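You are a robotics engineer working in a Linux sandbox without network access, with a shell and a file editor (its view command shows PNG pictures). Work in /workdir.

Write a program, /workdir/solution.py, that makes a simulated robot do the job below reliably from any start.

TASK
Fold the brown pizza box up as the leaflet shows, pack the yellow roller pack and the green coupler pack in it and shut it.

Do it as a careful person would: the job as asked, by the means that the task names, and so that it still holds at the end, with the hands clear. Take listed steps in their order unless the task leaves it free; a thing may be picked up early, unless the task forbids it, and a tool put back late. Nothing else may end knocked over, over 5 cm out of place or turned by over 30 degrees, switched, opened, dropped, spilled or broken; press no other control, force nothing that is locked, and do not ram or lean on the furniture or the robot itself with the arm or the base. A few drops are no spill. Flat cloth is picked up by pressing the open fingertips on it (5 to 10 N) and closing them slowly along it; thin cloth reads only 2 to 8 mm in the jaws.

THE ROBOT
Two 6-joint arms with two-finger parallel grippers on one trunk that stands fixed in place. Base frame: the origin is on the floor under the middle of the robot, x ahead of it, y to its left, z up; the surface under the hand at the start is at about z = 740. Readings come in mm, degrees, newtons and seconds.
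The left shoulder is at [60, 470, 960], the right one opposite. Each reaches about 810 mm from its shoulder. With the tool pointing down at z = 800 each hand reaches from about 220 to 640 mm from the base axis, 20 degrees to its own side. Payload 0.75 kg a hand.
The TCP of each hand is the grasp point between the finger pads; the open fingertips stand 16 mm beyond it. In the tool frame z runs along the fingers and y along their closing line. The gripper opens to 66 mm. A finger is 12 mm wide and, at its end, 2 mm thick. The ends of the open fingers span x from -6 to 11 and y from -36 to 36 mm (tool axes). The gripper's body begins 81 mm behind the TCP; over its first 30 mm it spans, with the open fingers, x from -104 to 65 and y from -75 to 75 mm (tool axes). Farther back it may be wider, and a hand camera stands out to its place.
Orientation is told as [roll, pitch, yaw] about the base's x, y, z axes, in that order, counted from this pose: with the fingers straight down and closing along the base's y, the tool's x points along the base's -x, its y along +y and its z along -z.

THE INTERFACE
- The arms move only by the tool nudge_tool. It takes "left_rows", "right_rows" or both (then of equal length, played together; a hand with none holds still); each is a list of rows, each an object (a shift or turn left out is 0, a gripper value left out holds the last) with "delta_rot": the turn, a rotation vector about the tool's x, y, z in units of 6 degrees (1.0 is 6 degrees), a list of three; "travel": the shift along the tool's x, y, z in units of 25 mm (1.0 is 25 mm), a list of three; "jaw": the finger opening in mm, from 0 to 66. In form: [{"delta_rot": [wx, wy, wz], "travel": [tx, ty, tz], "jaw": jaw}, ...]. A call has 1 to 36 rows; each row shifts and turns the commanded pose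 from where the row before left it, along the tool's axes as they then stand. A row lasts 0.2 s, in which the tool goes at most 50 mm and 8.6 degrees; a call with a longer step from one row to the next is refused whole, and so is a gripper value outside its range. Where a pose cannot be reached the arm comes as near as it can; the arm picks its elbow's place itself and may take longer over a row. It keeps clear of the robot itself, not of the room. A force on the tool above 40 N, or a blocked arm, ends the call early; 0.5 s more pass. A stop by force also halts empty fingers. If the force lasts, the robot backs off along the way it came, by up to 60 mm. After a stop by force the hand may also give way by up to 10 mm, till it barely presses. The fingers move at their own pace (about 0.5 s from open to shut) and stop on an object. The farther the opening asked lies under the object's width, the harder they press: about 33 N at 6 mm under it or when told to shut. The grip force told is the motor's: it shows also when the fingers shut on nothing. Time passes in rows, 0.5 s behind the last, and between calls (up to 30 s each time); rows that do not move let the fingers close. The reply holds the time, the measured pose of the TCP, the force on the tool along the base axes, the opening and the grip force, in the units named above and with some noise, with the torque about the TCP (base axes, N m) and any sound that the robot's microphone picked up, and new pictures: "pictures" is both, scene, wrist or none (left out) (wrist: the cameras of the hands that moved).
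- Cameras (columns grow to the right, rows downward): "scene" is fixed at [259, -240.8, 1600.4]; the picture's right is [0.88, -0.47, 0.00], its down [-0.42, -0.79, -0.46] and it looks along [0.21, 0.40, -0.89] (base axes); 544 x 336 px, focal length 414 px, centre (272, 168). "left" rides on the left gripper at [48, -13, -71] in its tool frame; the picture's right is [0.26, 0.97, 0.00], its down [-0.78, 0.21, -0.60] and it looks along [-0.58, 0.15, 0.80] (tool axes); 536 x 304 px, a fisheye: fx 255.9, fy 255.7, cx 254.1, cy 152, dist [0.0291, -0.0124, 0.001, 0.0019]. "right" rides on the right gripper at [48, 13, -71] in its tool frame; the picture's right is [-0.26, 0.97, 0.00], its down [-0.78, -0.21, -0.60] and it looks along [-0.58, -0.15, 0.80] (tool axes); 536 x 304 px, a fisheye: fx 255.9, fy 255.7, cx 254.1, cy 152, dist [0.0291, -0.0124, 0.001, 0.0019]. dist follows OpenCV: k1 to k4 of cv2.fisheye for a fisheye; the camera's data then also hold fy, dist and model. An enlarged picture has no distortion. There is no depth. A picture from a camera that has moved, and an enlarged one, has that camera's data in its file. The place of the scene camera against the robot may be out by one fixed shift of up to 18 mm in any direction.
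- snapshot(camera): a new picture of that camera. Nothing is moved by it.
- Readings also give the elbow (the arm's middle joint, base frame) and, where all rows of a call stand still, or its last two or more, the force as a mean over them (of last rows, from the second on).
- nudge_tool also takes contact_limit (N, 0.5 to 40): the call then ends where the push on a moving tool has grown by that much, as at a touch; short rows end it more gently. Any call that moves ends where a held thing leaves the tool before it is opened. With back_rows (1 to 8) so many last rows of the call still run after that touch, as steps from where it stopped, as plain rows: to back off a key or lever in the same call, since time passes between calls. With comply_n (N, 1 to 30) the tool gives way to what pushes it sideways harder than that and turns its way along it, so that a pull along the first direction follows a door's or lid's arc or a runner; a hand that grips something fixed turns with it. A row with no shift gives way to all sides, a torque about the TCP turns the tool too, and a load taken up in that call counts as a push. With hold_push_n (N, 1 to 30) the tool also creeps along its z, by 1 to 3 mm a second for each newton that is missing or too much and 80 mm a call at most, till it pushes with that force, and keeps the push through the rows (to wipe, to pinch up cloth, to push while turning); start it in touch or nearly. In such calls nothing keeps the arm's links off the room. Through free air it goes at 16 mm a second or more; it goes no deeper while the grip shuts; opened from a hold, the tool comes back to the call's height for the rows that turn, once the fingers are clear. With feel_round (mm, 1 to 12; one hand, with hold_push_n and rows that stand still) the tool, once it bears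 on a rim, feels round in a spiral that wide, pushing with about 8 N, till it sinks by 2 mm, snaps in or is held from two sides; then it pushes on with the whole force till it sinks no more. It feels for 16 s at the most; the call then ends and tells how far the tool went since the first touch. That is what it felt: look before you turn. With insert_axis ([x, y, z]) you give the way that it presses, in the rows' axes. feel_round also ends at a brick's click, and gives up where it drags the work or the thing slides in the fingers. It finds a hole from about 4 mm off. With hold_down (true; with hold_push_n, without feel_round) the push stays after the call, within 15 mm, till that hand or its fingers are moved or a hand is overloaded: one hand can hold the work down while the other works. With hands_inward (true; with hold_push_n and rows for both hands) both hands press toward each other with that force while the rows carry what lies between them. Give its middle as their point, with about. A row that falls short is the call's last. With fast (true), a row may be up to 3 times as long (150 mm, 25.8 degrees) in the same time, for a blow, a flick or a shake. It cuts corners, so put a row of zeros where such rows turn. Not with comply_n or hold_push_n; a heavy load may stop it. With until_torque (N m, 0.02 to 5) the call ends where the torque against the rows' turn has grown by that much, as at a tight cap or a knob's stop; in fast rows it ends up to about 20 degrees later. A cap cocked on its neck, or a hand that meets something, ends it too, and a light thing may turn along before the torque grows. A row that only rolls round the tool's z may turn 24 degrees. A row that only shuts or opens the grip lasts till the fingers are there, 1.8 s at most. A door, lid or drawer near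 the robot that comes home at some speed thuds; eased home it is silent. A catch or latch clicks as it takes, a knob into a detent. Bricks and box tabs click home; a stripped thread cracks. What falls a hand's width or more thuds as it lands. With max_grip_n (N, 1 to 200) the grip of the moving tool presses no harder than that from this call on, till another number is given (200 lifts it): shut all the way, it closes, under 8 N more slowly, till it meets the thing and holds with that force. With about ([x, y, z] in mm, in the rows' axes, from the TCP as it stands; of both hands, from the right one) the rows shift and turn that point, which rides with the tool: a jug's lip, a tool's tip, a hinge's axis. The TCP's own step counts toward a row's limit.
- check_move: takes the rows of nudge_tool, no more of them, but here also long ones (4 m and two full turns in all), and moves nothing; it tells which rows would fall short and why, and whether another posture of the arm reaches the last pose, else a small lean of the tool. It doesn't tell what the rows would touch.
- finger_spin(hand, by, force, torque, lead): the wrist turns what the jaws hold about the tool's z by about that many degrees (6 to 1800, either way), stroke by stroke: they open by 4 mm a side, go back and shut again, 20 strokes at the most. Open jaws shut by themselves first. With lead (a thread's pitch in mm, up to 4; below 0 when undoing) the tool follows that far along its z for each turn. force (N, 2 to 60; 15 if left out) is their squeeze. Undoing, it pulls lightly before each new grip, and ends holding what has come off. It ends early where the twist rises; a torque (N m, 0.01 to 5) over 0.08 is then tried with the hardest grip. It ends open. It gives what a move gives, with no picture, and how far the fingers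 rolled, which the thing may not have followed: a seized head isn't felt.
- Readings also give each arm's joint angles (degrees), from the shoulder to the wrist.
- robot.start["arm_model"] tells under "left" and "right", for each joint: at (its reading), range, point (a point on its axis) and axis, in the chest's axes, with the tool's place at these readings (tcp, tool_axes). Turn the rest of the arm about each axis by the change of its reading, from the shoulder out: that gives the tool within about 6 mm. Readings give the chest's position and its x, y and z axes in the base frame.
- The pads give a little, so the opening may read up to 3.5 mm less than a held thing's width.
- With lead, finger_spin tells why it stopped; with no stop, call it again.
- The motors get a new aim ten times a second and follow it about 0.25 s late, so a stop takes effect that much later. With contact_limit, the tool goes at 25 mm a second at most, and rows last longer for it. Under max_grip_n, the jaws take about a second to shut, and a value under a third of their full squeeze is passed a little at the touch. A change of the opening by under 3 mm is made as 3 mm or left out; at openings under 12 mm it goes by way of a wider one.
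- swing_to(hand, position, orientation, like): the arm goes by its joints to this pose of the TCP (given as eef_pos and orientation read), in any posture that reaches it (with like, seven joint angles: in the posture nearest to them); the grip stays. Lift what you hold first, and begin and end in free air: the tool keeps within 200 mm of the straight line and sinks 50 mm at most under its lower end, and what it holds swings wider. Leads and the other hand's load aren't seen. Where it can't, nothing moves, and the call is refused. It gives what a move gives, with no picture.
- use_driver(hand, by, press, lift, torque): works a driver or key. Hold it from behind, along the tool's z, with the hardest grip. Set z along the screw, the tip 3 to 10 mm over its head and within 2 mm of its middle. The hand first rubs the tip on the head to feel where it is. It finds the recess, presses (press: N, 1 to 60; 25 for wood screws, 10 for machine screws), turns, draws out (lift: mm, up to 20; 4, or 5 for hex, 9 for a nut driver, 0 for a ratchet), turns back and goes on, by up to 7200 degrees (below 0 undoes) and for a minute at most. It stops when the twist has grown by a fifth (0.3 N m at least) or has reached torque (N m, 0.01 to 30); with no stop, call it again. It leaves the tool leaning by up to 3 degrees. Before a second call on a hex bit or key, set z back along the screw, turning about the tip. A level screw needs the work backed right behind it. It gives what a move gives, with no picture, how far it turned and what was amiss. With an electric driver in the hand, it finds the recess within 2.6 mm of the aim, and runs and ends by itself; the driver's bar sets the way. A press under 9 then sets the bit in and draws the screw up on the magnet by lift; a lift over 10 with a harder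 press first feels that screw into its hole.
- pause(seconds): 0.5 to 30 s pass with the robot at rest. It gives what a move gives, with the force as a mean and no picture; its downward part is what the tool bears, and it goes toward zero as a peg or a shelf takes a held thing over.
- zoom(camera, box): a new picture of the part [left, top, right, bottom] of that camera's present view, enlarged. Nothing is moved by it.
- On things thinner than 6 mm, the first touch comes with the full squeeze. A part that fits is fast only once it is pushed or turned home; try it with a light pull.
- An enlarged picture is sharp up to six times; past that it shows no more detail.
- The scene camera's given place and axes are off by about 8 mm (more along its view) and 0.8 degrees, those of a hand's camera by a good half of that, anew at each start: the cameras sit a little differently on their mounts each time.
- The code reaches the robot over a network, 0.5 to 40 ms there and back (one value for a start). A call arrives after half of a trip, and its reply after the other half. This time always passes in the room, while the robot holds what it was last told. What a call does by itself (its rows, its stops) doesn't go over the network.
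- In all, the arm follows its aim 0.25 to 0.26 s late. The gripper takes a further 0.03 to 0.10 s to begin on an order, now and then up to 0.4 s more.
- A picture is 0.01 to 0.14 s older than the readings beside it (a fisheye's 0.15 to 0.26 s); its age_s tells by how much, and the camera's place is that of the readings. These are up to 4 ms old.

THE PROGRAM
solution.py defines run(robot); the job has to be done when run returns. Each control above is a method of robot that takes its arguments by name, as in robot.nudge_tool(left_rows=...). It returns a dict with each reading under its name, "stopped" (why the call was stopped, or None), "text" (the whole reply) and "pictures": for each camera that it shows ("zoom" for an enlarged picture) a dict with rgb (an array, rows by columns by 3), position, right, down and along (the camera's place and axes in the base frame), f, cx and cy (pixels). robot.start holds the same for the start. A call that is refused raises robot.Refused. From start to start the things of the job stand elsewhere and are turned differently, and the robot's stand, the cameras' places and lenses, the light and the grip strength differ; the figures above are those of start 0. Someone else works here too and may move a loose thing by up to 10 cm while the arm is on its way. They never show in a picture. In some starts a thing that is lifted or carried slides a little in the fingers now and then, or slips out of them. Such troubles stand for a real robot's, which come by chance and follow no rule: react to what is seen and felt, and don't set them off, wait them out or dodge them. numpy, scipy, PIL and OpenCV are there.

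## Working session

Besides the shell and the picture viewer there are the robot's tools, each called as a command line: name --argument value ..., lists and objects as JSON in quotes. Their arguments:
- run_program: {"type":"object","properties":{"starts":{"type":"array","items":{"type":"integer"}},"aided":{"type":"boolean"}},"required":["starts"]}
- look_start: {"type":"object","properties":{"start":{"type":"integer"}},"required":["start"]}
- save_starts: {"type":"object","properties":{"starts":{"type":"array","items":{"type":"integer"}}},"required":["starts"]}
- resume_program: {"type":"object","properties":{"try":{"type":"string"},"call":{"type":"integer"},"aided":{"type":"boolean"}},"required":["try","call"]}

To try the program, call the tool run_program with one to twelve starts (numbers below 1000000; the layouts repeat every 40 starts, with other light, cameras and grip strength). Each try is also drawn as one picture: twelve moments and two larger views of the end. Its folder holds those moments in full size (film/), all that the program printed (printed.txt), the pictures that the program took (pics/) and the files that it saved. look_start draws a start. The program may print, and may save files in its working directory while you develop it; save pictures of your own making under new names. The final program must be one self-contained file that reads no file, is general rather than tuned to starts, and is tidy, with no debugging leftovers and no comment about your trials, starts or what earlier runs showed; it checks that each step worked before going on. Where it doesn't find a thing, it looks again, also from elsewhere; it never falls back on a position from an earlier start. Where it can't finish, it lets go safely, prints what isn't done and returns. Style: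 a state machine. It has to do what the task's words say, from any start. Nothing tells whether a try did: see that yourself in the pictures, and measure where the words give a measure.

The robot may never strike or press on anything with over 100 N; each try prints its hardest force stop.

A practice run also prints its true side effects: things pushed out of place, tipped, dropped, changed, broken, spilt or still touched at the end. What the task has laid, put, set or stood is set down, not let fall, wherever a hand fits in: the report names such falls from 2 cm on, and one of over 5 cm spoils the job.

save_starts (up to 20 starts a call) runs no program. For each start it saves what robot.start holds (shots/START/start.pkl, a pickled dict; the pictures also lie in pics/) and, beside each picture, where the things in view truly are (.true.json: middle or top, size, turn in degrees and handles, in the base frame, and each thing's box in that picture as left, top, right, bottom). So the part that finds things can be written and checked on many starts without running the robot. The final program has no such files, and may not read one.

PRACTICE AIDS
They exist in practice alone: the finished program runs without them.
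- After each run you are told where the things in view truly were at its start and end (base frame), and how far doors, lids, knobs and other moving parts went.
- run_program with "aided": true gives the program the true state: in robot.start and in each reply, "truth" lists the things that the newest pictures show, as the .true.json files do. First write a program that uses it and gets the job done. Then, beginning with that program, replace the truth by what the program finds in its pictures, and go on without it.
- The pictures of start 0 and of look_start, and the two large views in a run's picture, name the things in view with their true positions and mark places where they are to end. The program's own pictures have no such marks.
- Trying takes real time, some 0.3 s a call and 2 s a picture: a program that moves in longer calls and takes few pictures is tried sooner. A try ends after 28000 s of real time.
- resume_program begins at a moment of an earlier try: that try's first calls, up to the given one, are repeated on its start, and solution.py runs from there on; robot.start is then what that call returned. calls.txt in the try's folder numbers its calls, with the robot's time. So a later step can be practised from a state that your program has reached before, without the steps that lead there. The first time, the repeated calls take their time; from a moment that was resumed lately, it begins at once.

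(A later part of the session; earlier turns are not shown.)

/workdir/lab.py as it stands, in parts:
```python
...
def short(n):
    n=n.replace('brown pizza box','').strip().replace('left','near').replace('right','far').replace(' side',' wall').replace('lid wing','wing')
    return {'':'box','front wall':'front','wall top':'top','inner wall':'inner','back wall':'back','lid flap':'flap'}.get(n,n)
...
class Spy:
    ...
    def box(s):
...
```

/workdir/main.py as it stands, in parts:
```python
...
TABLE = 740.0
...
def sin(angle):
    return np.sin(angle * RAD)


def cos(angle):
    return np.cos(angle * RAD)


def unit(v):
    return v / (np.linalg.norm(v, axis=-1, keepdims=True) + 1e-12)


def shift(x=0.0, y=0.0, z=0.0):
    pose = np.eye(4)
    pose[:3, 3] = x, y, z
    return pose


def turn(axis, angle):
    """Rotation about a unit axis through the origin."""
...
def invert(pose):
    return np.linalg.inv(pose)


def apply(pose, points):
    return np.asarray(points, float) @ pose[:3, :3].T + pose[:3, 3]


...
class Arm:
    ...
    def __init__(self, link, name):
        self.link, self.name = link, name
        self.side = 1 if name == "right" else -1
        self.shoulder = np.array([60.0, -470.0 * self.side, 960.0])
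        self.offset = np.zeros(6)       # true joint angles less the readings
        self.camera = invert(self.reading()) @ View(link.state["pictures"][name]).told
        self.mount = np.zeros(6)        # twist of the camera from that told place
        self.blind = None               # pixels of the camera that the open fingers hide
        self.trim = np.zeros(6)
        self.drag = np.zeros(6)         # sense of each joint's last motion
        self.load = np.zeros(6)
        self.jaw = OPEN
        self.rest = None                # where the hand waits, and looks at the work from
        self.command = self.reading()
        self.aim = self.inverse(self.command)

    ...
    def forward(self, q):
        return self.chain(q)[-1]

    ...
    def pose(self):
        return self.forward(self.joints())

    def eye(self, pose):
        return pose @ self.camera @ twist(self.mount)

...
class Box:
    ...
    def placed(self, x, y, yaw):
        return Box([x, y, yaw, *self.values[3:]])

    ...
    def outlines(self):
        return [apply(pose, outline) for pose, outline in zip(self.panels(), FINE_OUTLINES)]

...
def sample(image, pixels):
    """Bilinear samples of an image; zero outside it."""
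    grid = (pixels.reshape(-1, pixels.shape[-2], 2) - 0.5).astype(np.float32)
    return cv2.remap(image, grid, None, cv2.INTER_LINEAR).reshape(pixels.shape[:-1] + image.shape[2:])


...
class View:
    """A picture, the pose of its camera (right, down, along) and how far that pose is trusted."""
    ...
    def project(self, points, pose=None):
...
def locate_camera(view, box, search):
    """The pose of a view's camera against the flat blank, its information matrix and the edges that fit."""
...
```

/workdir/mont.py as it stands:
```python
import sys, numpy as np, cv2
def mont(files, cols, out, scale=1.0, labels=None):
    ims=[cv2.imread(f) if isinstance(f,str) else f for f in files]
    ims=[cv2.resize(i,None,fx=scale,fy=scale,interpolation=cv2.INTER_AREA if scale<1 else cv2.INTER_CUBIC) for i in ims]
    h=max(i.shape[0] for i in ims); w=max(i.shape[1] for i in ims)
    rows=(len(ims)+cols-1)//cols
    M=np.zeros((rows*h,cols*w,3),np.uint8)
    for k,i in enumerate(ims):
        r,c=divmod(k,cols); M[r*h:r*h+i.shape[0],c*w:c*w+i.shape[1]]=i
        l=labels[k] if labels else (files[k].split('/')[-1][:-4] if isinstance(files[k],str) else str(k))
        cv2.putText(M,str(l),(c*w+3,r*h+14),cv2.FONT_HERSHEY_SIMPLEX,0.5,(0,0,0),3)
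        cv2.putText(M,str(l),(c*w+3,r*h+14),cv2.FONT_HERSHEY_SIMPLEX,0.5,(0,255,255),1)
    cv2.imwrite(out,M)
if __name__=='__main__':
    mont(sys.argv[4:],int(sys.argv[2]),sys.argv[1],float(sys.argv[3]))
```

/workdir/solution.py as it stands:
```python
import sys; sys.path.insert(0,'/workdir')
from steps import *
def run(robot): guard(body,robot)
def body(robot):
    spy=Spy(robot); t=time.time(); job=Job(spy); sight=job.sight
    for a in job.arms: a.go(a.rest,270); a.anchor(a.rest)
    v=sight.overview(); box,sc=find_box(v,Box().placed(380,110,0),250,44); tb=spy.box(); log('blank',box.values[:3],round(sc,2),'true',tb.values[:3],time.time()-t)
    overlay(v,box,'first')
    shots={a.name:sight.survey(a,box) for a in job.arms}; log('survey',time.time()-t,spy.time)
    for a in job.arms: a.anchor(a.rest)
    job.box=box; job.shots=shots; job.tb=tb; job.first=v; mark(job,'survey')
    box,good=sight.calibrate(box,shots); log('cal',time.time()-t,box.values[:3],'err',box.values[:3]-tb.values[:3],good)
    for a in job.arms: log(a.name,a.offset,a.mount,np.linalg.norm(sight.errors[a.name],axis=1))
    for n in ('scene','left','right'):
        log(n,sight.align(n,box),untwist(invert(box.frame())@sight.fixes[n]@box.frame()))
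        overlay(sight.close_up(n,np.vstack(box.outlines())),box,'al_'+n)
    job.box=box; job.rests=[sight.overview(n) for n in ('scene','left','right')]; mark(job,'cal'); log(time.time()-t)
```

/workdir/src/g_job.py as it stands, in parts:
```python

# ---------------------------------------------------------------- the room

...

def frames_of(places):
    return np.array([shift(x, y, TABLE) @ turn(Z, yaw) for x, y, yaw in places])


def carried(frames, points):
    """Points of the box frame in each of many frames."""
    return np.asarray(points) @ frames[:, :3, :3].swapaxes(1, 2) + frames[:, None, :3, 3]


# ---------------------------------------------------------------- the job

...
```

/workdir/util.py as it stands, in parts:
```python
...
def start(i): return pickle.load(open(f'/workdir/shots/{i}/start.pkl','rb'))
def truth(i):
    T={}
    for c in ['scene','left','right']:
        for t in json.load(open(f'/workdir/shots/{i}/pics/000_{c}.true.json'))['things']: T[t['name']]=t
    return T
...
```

View /workdir/view/m.png

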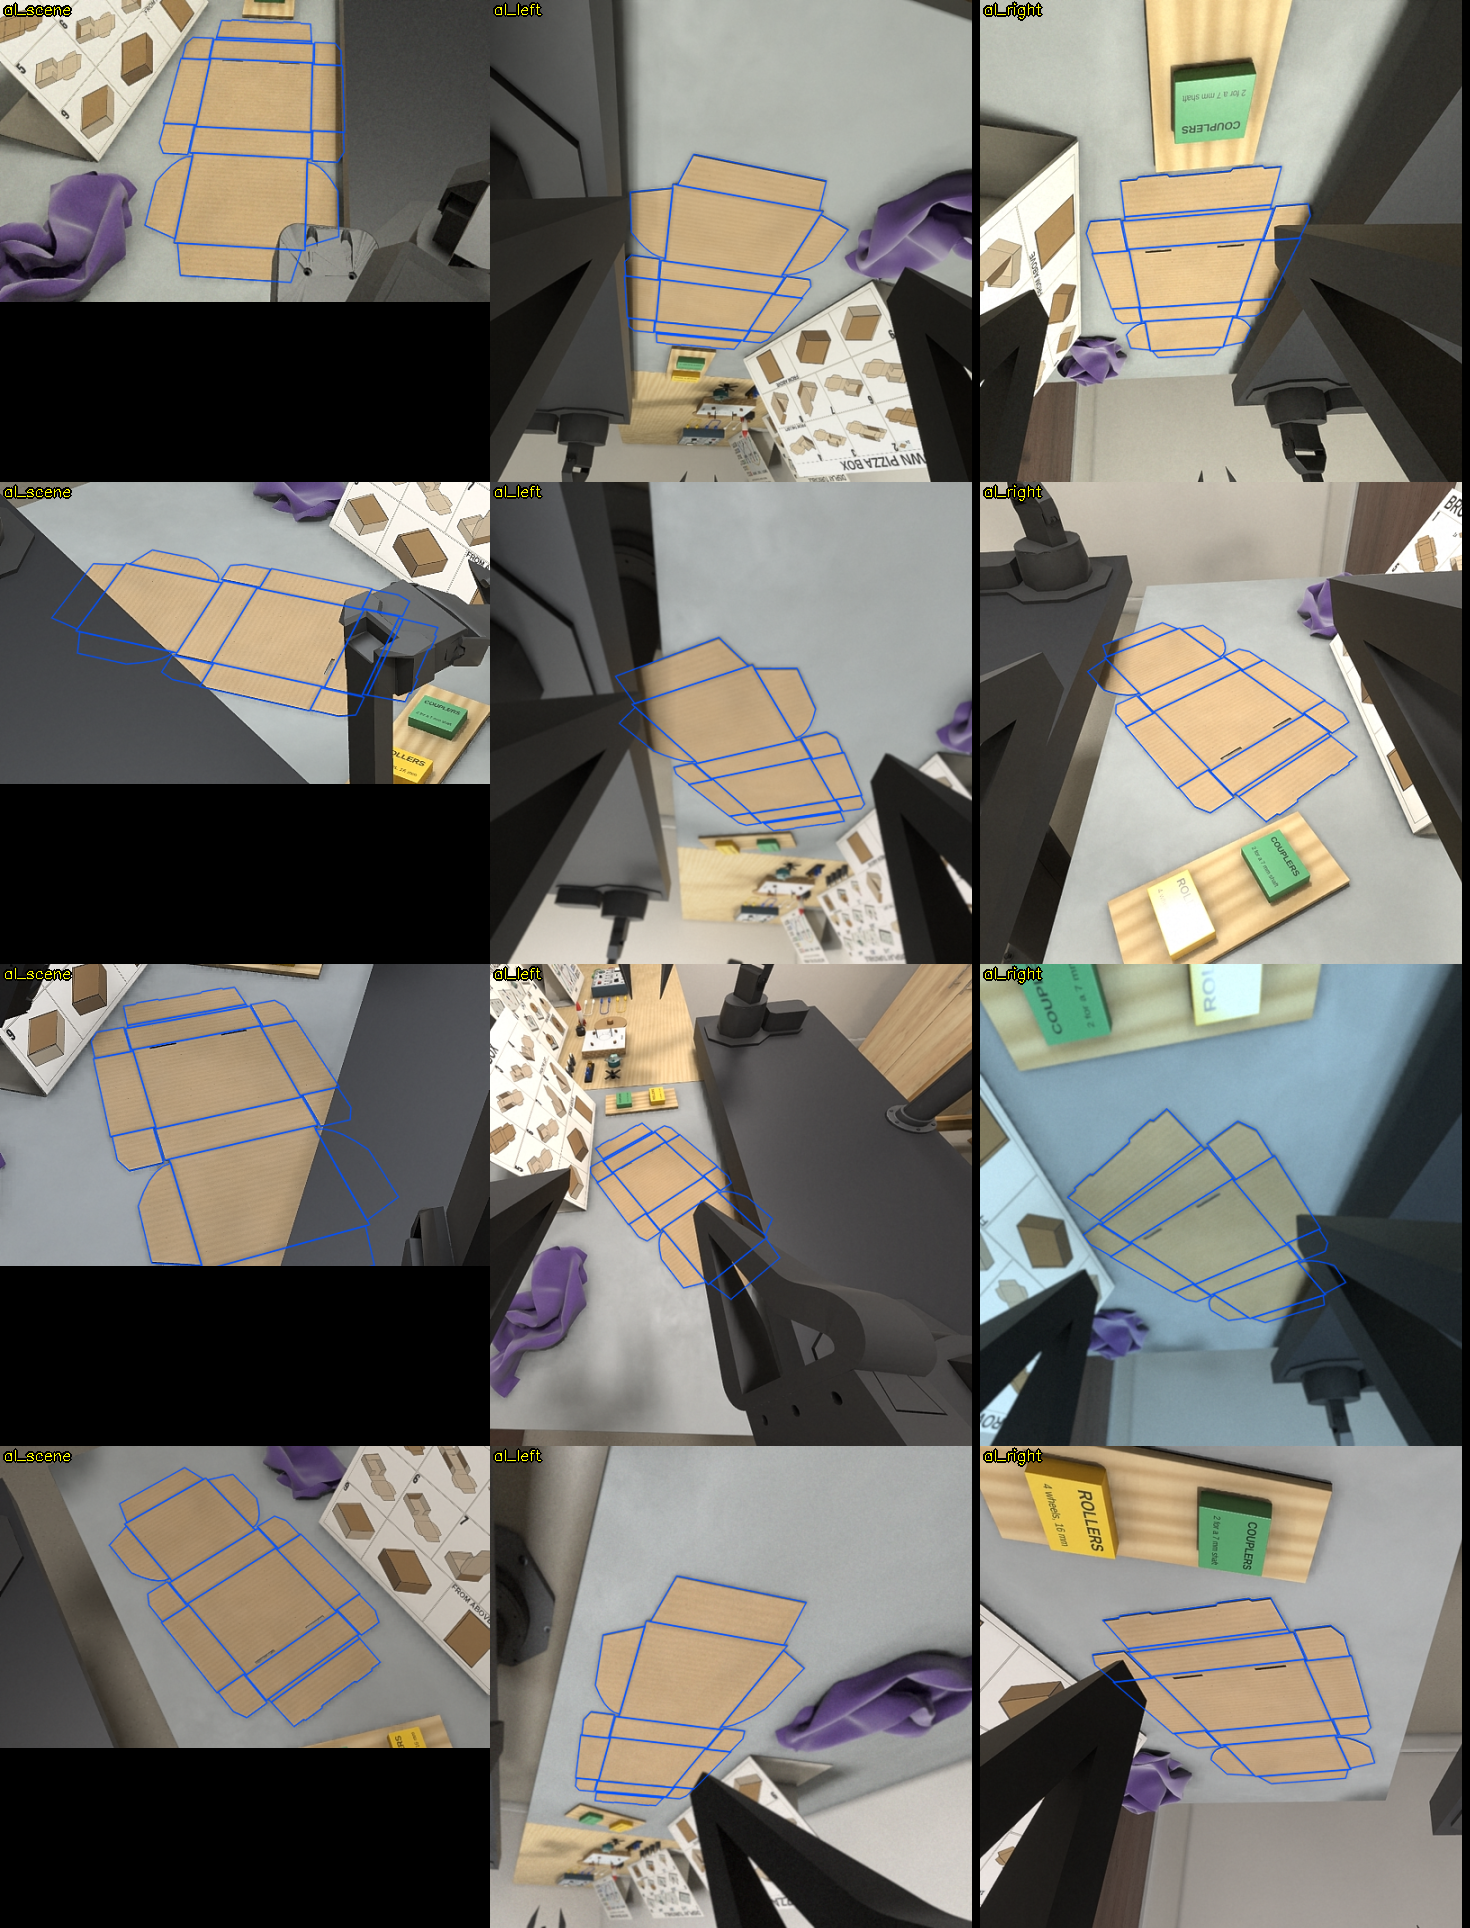

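```bash
cd /workdir; cat > t16.py <<'E'
from steps import *
def load(run,s,name='cal'): return pickle.load(open(f'/workdir/runs/{run}_start{s}/mark_{name}.pkl','rb'))['job']
if __name__=='__main__':
  rows=[]
  for s in (25,14,2,0):
    job=load('066',s); x,y=np.meshgrid(np.arange(760,140,-2.5),np.arange(650,-550,-2.5),indexing='ij'); P=np.stack([x,y,0*x+TABLE],-1)
    ims=[];ws=[]
    for a in job.arms:
        for q,v in job.shots[a.name]:
            v.pose=a.eye(a.forward(q+a.offset)); px=v.project(P); ims.append(sample(v.rgb,px)); ws.append((sample(v.usable,px)>.99)&(apply(invert(v.pose),P)[...,2]>0.3*np.linalg.norm(P-v.pose[:3,3],axis=-1)))
    ims=np.array(ims); ws=np.array(ws); m=np.where(ws[...,None],ims,np.nan)
    look=[11,12,13,25,26,27]
    row=[np.nan_to_num(np.nanmedian(m,axis=0)),np.nan_to_num(np.nanmedian(m[look[:3]],axis=0)),np.nan_to_num(np.nanmedian(m[look[3:]],axis=0))]
    rows.append(np.hstack(row)[...,::-1])
  cv2.imwrite('view/m.png',np.vstack(rows))
E
python3 t16.py 2>&1 | grep -v -i warn
```

```text
  row=[np.nan_to_num(np.nanmedian(m,axis=0)),np.nan_to_num(np.nanmedian(m[look[:3]],axis=0)),np.nan_to_num(np.nanmedian(m[look[3:]],axis=0))]
```

View /workdir/view/m.png

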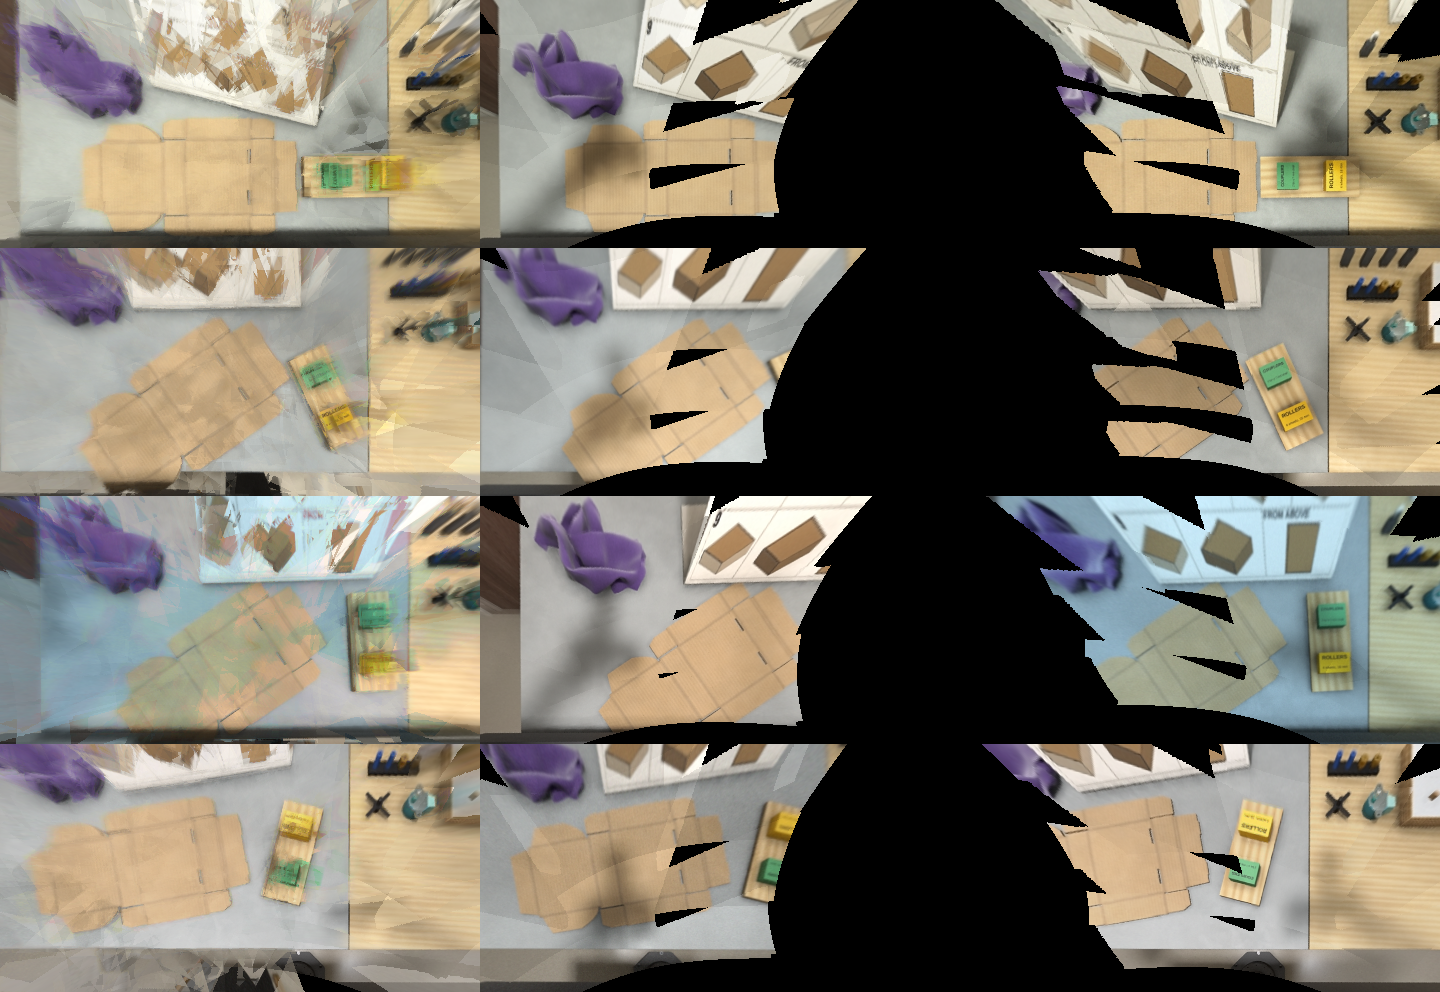

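```bash
cd /workdir; cat > src/g_room.py <<'E'


# ---------------------------------------------------------------- the room

def carried(frames, points):
    """Points of the box frame in each of many frames."""
    return np.asarray(points) @ frames[:, :3, :3].swapaxes(1, 2) + frames[:, None, :3, 3]


class Room:
    """Where the table is and how high things stand on it, on a grid, as the hands' cameras saw it."""

    CELL = 5.0
    GRID = np.moveaxis(np.mgrid[140:860:CELL, -600:760:CELL], 0, -1)
    LEDGE, LEDGE_TOP = 183.0, 93.0                              # the robot's platform, which overhangs the table
    LEAFLET_WIDTH, LEAFLET_TOP, LEAFLET_LEAN = 420.0, 275.0, 24.0

    def __init__(self, box, views):
        x, y = np.moveaxis(self.GRID, -1, 0)
        card = np.zeros(x.shape, np.uint8)
        for outline in box.outlines():
            cv2.fillPoly(card, [np.round((outline[:, 1::-1] - self.GRID[0, 0, ::-1]) / self.CELL).astype(np.int32)], 1)
        bare = self.grown(card, 10) == 0
        colour = self.mosaic(views, bare & (self.grown(card, 60) > 0))
        red, green, blue = np.moveaxis(colour / colour.max(axis=-1, keepdims=True), -1, 0)
        warmth, purple = red - blue, (red + blue) / 2 - green
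        things = cv2.morphologyEx(np.uint8(bare & (np.hypot(warmth, purple) > 0.2)), cv2.MORPH_OPEN, np.ones((3, 3)))
        clear = bare & (self.grown(things, 10) == 0)
        floor = np.ma.masked_array((warmth > 0.04) | (colour.max(axis=-1) < 0.4), ~clear)
        near = x[:36, 0][floor[:36, 80:210].mean(axis=1).filled(0) > 0.5].max(initial=self.LEDGE)
        left = y[0, 200:][floor[28:60, 200:].mean(axis=0).filled(1) > 0.5].min(initial=y.max())
        self.table = (x > near + 10) & (y < left - 10)
        heights = np.maximum(things * np.where(purple > 0.12, 60, 28), self.leaflet(colour.min(axis=-1), clear))
        self.heights = {margin: self.grown(np.float32(heights), margin) for margin in (5, 20)}
        self.debug = colour, warmth, floor, near, left

    def grown(self, grid, margin):
        size = 2 * round(margin / self.CELL) + 1
        return cv2.dilate(grid, cv2.getStructuringElement(cv2.MORPH_ELLIPSE, (size, size)))

    def mosaic(self, views, grey):
        """The table's plane in the median colours of all views, each balanced so that some cells are a grey of 1."""
        plane, layers = np.dstack([self.GRID, np.full(grey.shape, TABLE)]), []
        for view in views:
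            pixels, local = view.project(plane), unit(apply(invert(view.pose), plane))
            seen = (sample(view.usable, pixels) > 0.99) & (local[..., 2] > 0.3)
            if (seen & grey).sum() > 200:
                colour = sample(view.rgb, pixels) + 2
                layers.append(np.ma.masked_array(colour / np.median(colour[seen & grey], axis=0), np.dstack([~seen] * 3)))
        return np.ma.median(np.ma.stack(layers), axis=0).filled(1.0).astype(np.float32)

    def leaflet(self, whiteness, clear):
        """The heights of the leaflet, which leans back from the best line between grey table and white paper."""
        rise = np.clip((np.roll(whiteness, -2, axis=0) - np.roll(whiteness, 2, axis=0)) / 0.25, -0.5, 1)
        rise = np.float32(rise * np.roll(clear, 2, axis=0) * np.roll(clear, -2, axis=0) * (np.roll(whiteness, -2, axis=0) > 1))
        feet, along = np.mgrid[420:800:2.5, -400:600:self.CELL]
        best = (0.25,)
        for slant in np.arange(-24, 24.1, 1):
            points = np.dstack([feet - along * sin(slant), along * cos(slant)])
            line = sample(rise, ((points - self.GRID[0, 0]) / self.CELL + 0.5)[..., ::-1])
            score = cv2.blur(line, (int(self.LEAFLET_WIDTH / self.CELL), 3), borderType=cv2.BORDER_CONSTANT)
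            at = np.unravel_index(score.argmax(), score.shape)
            best = max(best, (score[at], slant, *points[at]))
        self.found = best
        if len(best) == 1:
            return 0
        behind, aside = np.moveaxis((self.GRID - best[2:]) @ turn(Z, best[1])[:2, :2], -1, 0)
        heights = np.minimum(8 + behind * cos(self.LEAFLET_LEAN) / sin(self.LEAFLET_LEAN), self.LEAFLET_TOP)
        return heights * (behind > 0) * (abs(aside) < self.LEAFLET_WIDTH / 2 + 20)

    def at(self, grid, points):
        cells = np.clip((points[..., :2] - self.GRID[0, 0]) / self.CELL + 0.5, 0, np.array(grid.shape) - 1).astype(int)
        return grid[cells[..., 0], cells[..., 1]]

    def hits(self, points, margin=5):
        """How many of each set of points come within a margin of something."""
        x, z = points[..., 0], points[..., 2] - TABLE
        ledge = (x < self.LEDGE + margin) & (z > 10) & (z < self.LEDGE_TOP + margin)
        return (ledge | (np.maximum(z, 1) < self.at(self.heights[margin], points))).sum(axis=-1)

    def crowding(self, points):
        """A cost for each set of points, for coming near something."""
        return np.where(self.hits(points) > 0, np.inf, 12.0 * (self.hits(points, 20) > 0))
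E
python3 - <<'E'
s=open('/workdir/src/g_job.py').read()
a=s.index('# ---------------------------------------------------------------- the room'); b=s.index('# ---------------------------------------------------------------- the job')
open('/workdir/src/i_job.py','w').write('\n\n'+s[b:]+'''

def frames_of(places):
    return np.array([shift(x, y, TABLE) @ turn(Z, yaw) for x, y, yaw in places])
''')
E
rm src/g_job.py
cat > t16.py <<'E'
from steps import *
def load(run,s,name='cal'): return pickle.load(open(f'/workdir/runs/{run}_start{s}/mark_{name}.pkl','rb'))['job']
def views(job):
    out=[]
    for a in job.arms:
        for q,v in job.shots[a.name]: v.pose=a.eye(a.forward(q+a.offset)); out.append(v)
    return out
def picture(room):
    colour,warmth,floor,near,left=room.debug
    im=np.clip(colour*150,0,255).astype(np.uint8)[...,::-1].copy(); h=room.heights[5]
    b=np.dstack([np.clip(128+warmth*1000,0,255)]*3).astype(np.uint8)
    for m,c in ((h>0,(0,0,255)),(room.table,(0,255,0))): im[cv2.morphologyEx(np.uint8(m),cv2.MORPH_GRADIENT,np.ones((2,2)))>0]=c
    return cv2.resize(np.hstack([im[::-1,::-1],b[::-1,::-1]]),None,fx=1.4,fy=1.4)
if __name__=='__main__':
  rows=[]
  for a in sys.argv[1:]:
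    run,s=a.split(':'); job=load(run,s); t=time.time(); room=Room(job.box,views(job)); print(s,np.array(room.found),round(room.found[0],2),room.debug[3:],round(time.time()-t,1)); rows.append(picture(room))
  rows+=[0*rows[0]]*(len(rows)%2)
  cv2.imwrite('view/m.png',np.vstack([np.hstack(rows[k:k+2]) for k in range(0,len(rows),2)]))
E
python3 t16.py 066:25 066:14 066:2 066:0
```

```text
25 [  0.8 -15.  498.1  67.6] 0.8 (np.float64(183.0), np.float64(450.0)) 0.4
14 [  1.    0.  612.5 115. ] 0.98 (np.float64(200.0), np.float64(650.0)) 0.3
2 [  0.7   0.  552.5 -65. ] 0.75 (np.float64(183.0), np.float64(550.0)) 0.3
0 [  1.    8.  675.5 138.6] 0.97 (np.float64(250.0), np.float64(445.0)) 0.3
```

View /workdir/view/m.png

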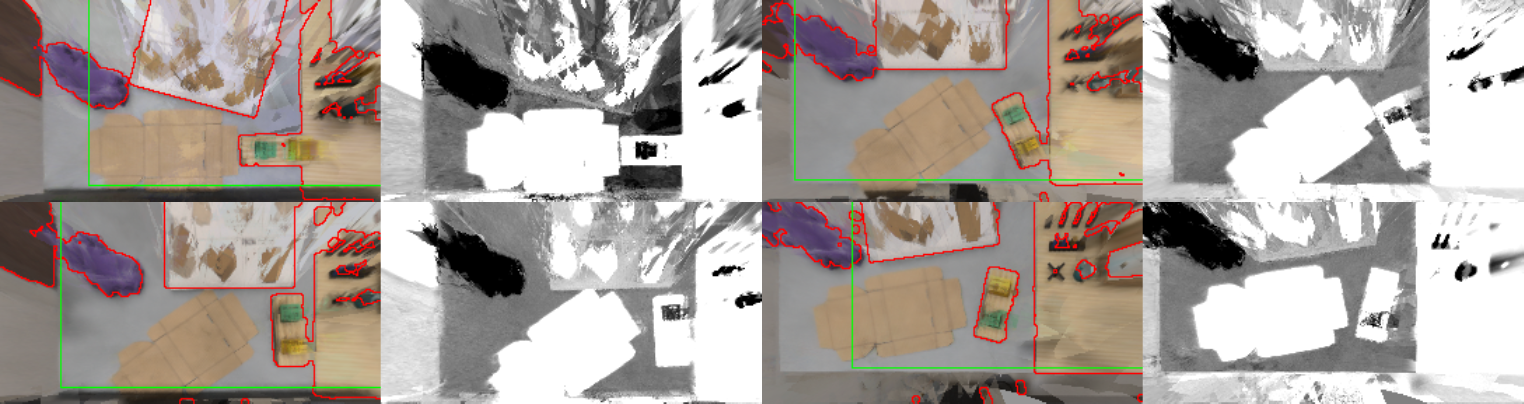

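```bash
cd /workdir; sed -i 's/\.mean(axis=0)\.filled(1) > 0.5/.mean(axis=0).filled(0) > 0.5/; s/(warmth > 0.04)/(warmth > 0.05)/' src/g_room.py
python3 - <<'E'
p='/workdir/src/g_room.py'; s=open(p).read()
s=s.replace("""        heights = np.maximum(things * np.where(purple > 0.12, 60, 28), self.leaflet(colour.min(axis=-1), clear))
""","""        heights = np.maximum(things * self.table * np.where(purple > 0.12, 60, 28), self.leaflet(colour.min(axis=-1), clear))
""")
open(p,'w').write(s)
E
cat > t17.py <<'E'
"""approximate rooms of all layouts from the start pictures"""
from t16 import *
import util
rooms={}; ims=[]
for i in range(40):
    st=util.start(i); T=util.truth(i); t=T['brown pizza box']; box=Box().placed(*t['centre'][:2],t['yaw']); vs=[]
    for n,p in st['pictures'].items():
        v=View(p,doubt=(20,1.0) if n=='scene' else (20,5.0))
        dark=cv2.dilate(cv2.morphologyEx(np.uint8(v.brightness<(0.42 if n!='scene' else 0.55)*np.percentile(v.brightness,85)),cv2.MORPH_OPEN,np.ones((9,9))),np.ones((5,5)))
        dark[(v.rgb[...,2]>1.4*v.rgb[...,1])]=0
        v.usable=1-dark.astype(np.float32)
        try: cam,info,fit=locate_camera(v,box,3 if n=='scene' else 8)
        except Exception as e: fit=0
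        if fit>45 or n=='scene': v.pose=cam if fit>30 else v.pose; vs.append(v)
    room=Room(box,vs); x,y=np.moveaxis(Room.GRID,-1,0)
    if 'cross coupler' in T: c=T['cross coupler']['centre']; near,left=max(183,c[0]-345),c[1]+985
    else: near,left=room.debug[3:]; near=min(near,255); left=max(left,550)
    colour=room.debug[0]; red,green,blue=np.moveaxis(colour/colour.max(-1,keepdims=True),-1,0); h=np.zeros(x.shape,np.float32)
    h[cv2.morphologyEx(np.uint8((red+blue)/2-green>0.17),cv2.MORPH_OPEN,np.ones((3,3)))>0]=60
    p=(np.array(T['yellow roller pack']['centre'])+T['green coupler pack']['centre'])[:2]/2; u=(Room.GRID-p)@turn(Z,T['yellow roller pack']['yaw'])[:2,:2]
    h[(abs(u[...,0])<50)&(abs(u[...,1])<120)]=28
    if 'box leaflet' in T: L=T['box leaflet']; a=L['yaw']+90; f=(a,*(np.array(L['centre'][:2])-66*np.array([cos(a),sin(a)])))
    else: f=room.found[1:]
    behind,aside=np.moveaxis((Room.GRID-f[1:])@turn(Z,f[0])[:2,:2],-1,0)
    h=np.maximum(h,np.minimum(8+behind*2.25,275)*(behind>0)*(abs(aside)<230))
    print(i,len(vs),near,left,np.array(f).round(),'box leaflet' in T,'cross coupler' in T,round(room.found[0],2),end=' | ' if i%2==0 else '\n')
    room.table=(x>near+10)&(y<left-10); room.heights={m:room.grown(np.float32(h),m) for m in (5,20)}
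    ims.append(cv2.putText(picture(room)[:,:381].copy(),str(i),(5,20),0,0.6,(0,255,255),2)); room.debug=None; rooms[i]=(box.values[:3],room.table,room.heights)
pickle.dump(rooms,open('rooms.pkl','wb'))
cv2.imwrite('view/m.png',cv2.resize(np.vstack([np.hstack(ims[k:k+5]) for k in range(0,40,5)]),None,fx=0.8,fy=0.8,interpolation=cv2.INTER_AREA))
E
python3 t17.py 2>&1 | tail -22
```

```text
0 2 245.0 705.0 [  8. 666. 139.] False False 0.83 | 1 3 183.0 605.0 [ -1. 614.  65.] False False 0.86
2 3 183.0 555.0 [  0. 542. -60.] False False 0.58 | 3 3 200.0 600.0 [ -4. 608.  80.] False True 0.77
4 3 183.0 550.0 [  0. 605. -10.] False False 0.69 | 5 2 183.0 705.0 [-13. 667. 151.] False False 0.94
6 3 245.0 600.0 [ -1. 667. -15.] False False 0.81 | 7 3 183 500.0 [ -4. 516. -25.] False True 0.52
8 3 183.0 655.0 [ -3. 579. -10.] False False 0.61 | 9 3 183.0 605.0 [  4. 557. -46.] True False 0.39
10 3 200.0 550.0 [-12. 625. -34.] False True 0.92 | 11 3 183.0 550.0 [ -2. 602. -20.] False False 0.56
12 2 183.0 550 [  2. 675. -70.] False False 0.85 | 13 3 183.0 550.0 [-12. 616. -64.] False False 0.65
14 3 183.0 655.0 [  0. 608. 115.] False False 0.89 | 15 3 183 500.0 [  5. 538. -35.] False True 0.86
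16 3 183.0 645.0 [  2. 519. -50.] False False 0.59 | 17 2 195.0 555.0 [-10. 616. -25.] False False 0.82
18 3 183.0 550.0 [  4. 558. -96.] True False 0.69 | 19 3 200.0 600.0 [-12. 575.  49.] False False 0.88
20 3 200.0 600.0 [ -9. 578.  79.] False True 0.68 | 21 3 183.0 550 [  8. 618.  30.] False False 0.89
22 2 200.0 600.0 [ -6. 643. -21.] True True 0.9 | 23 3 183 550.0 [ -6. 568. -40.] False True 0.89
24 3 183.0 605.0 [ -5. 610.  25.] False False 0.86 | 25 3 183.0 605.0 [-14. 516.  54.] True False 0.6
26 2 183.0 600.0 [ 10. 660.  30.] False False 0.6 | 27 3 183.0 655.0 [ -5. 587.  -5.] False False 0.89
28 2 200.0 550.0 [ -9. 577. -69.] False True 0.76 | 29 2 183.0 650.0 [ -5. 554.  15.] False False 0.78
30 3 183.0 605.0 [  0. 602. -40.] False False 0.92 | 31 3 183.0 655.0 [-12. 592. 103.] False False 0.89
32 3 250.0 600.0 [ -7. 673. -20.] False True 0.9 | 33 3 250.0 600.0 [  5. 639.  65.] False True 0.64
34 3 183.0 555.0 [  7. 598. -25.] False False 0.74 | 35 3 183.0 550.0 [ 17. 626. -29.] False False 0.83
36 3 183.0 550.0 [  7. 586.  -4.] True False 0.56 | 37 3 183.0 655.0 [  3. 605.  90.] False False 0.72
38 3 250.0 600.0 [-10. 658.   0.] False True 0.9 | 39 2 183 550.0 [  5. 532. -25.] False True 0.82
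```

View /workdir/view/m.png

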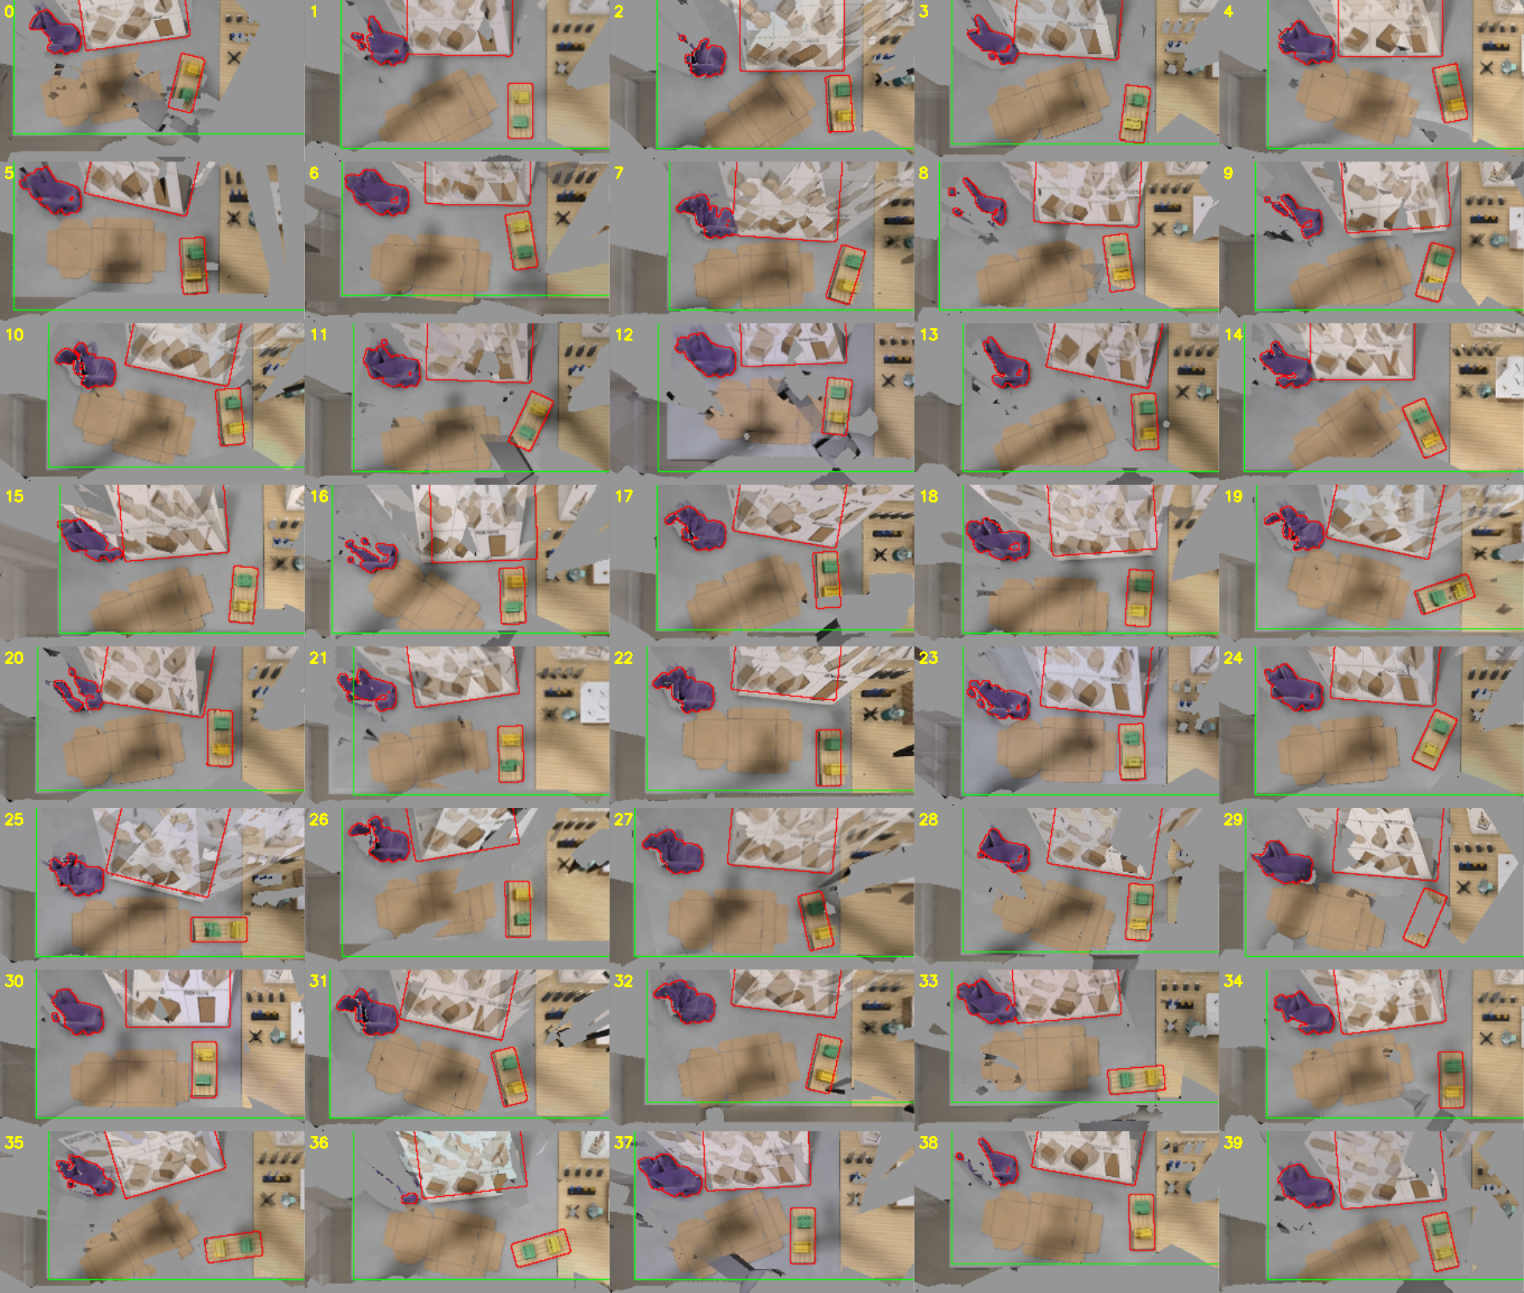

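```bash
cd /workdir; for r in 046 060 062 063 064; do echo "--- $r"; tail -n +4 runs/${r}_start6/solution.py | cut -c1-260; done; grep -h -B3 -A3 click runs/0[3-6]*_start6/log.txt | cut -c1-150 | tail -24
```

```text
--- 046
def body(robot):
    job=rejob(restore(robot,'039','front')); PEEK[0]=True
    curl(job)
--- 060
def body(robot):
    job=rejob(restore(robot,'046','curl')); PEEK[0]=True; spy=job.link.robot
    for a in job.arms: job.park(a)
    lidlift(job)
    wing(job,'near',125,T=(20,30,40,50,60)); pinch(job,'near')
    wing(job,'far',125,T=(20,30,40,50,60)); pinch(job,'far')
--- 062
def body(robot):
    job=rejob(restore(robot,'060','far_wing')); PEEK[0]=True; spy=job.link.robot
    M.STEPS[0]=3
    squeeze(job,'far'); squeeze(job,'near')
    M.STEPS[0]=1
    flap(job,115)
--- 063
def body(robot):
    job=rejob(restore(robot,'060','far_wing')); PEEK[0]=True; spy=job.link.robot
    M.STEPS[0]=3
    squeeze(job,'far'); squeeze(job,'near')
    M.STEPS[0]=1
    flap(job,115)
--- 064
def body(robot):
    job=rejob(restore(robot,'062','near_squeeze')); PEEK[0]=True; spy=job.link.robot
    lidlift(job); flap(job,115)
    job.watch=BK+['near wing','far wing']
    L,R=job.arms
    make=lambda b:[m for m in shutmoves(b,[(55,18),(90,22),(90,48),(90,90)]) if m.tag[2]==0]
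    place,arm,S,P=job.plan(make(job.box),wallprops(job.box),patience=50)
    log(job.rate(R,tuckmoves(job.box),frames_of([job.box.values[:3],place])))
  434 closing e [3 2 8] g 9 F 14 20.7 | front=90 top=76 inner=105 FFE=90 NFE=90 tilt=3
  436 light e [4 2 8] g 9 F 11 7.5 | front=90 top=76 inner=104 FFE=90 NFE=90 tilt=3
  438 drag e [3 1 4] g 9 F 4 | front=90 top=79 inner=101 FFE=90 NFE=90
  ! 439 nudge_tool heard: click, click
  440 drag e [2 1 5] g 9 F 11 | front=90 top=80 inner=100 FFE=90 NFE=90
  442 drag e [2 1 2] g 9 F 12 | front=90 top=81 inner=100 FFE=90 NFE=90
  444 eased e [2 0 2] g 8 F 3 | front=90 top=81 inner=100 FFE=90 NFE=90
```

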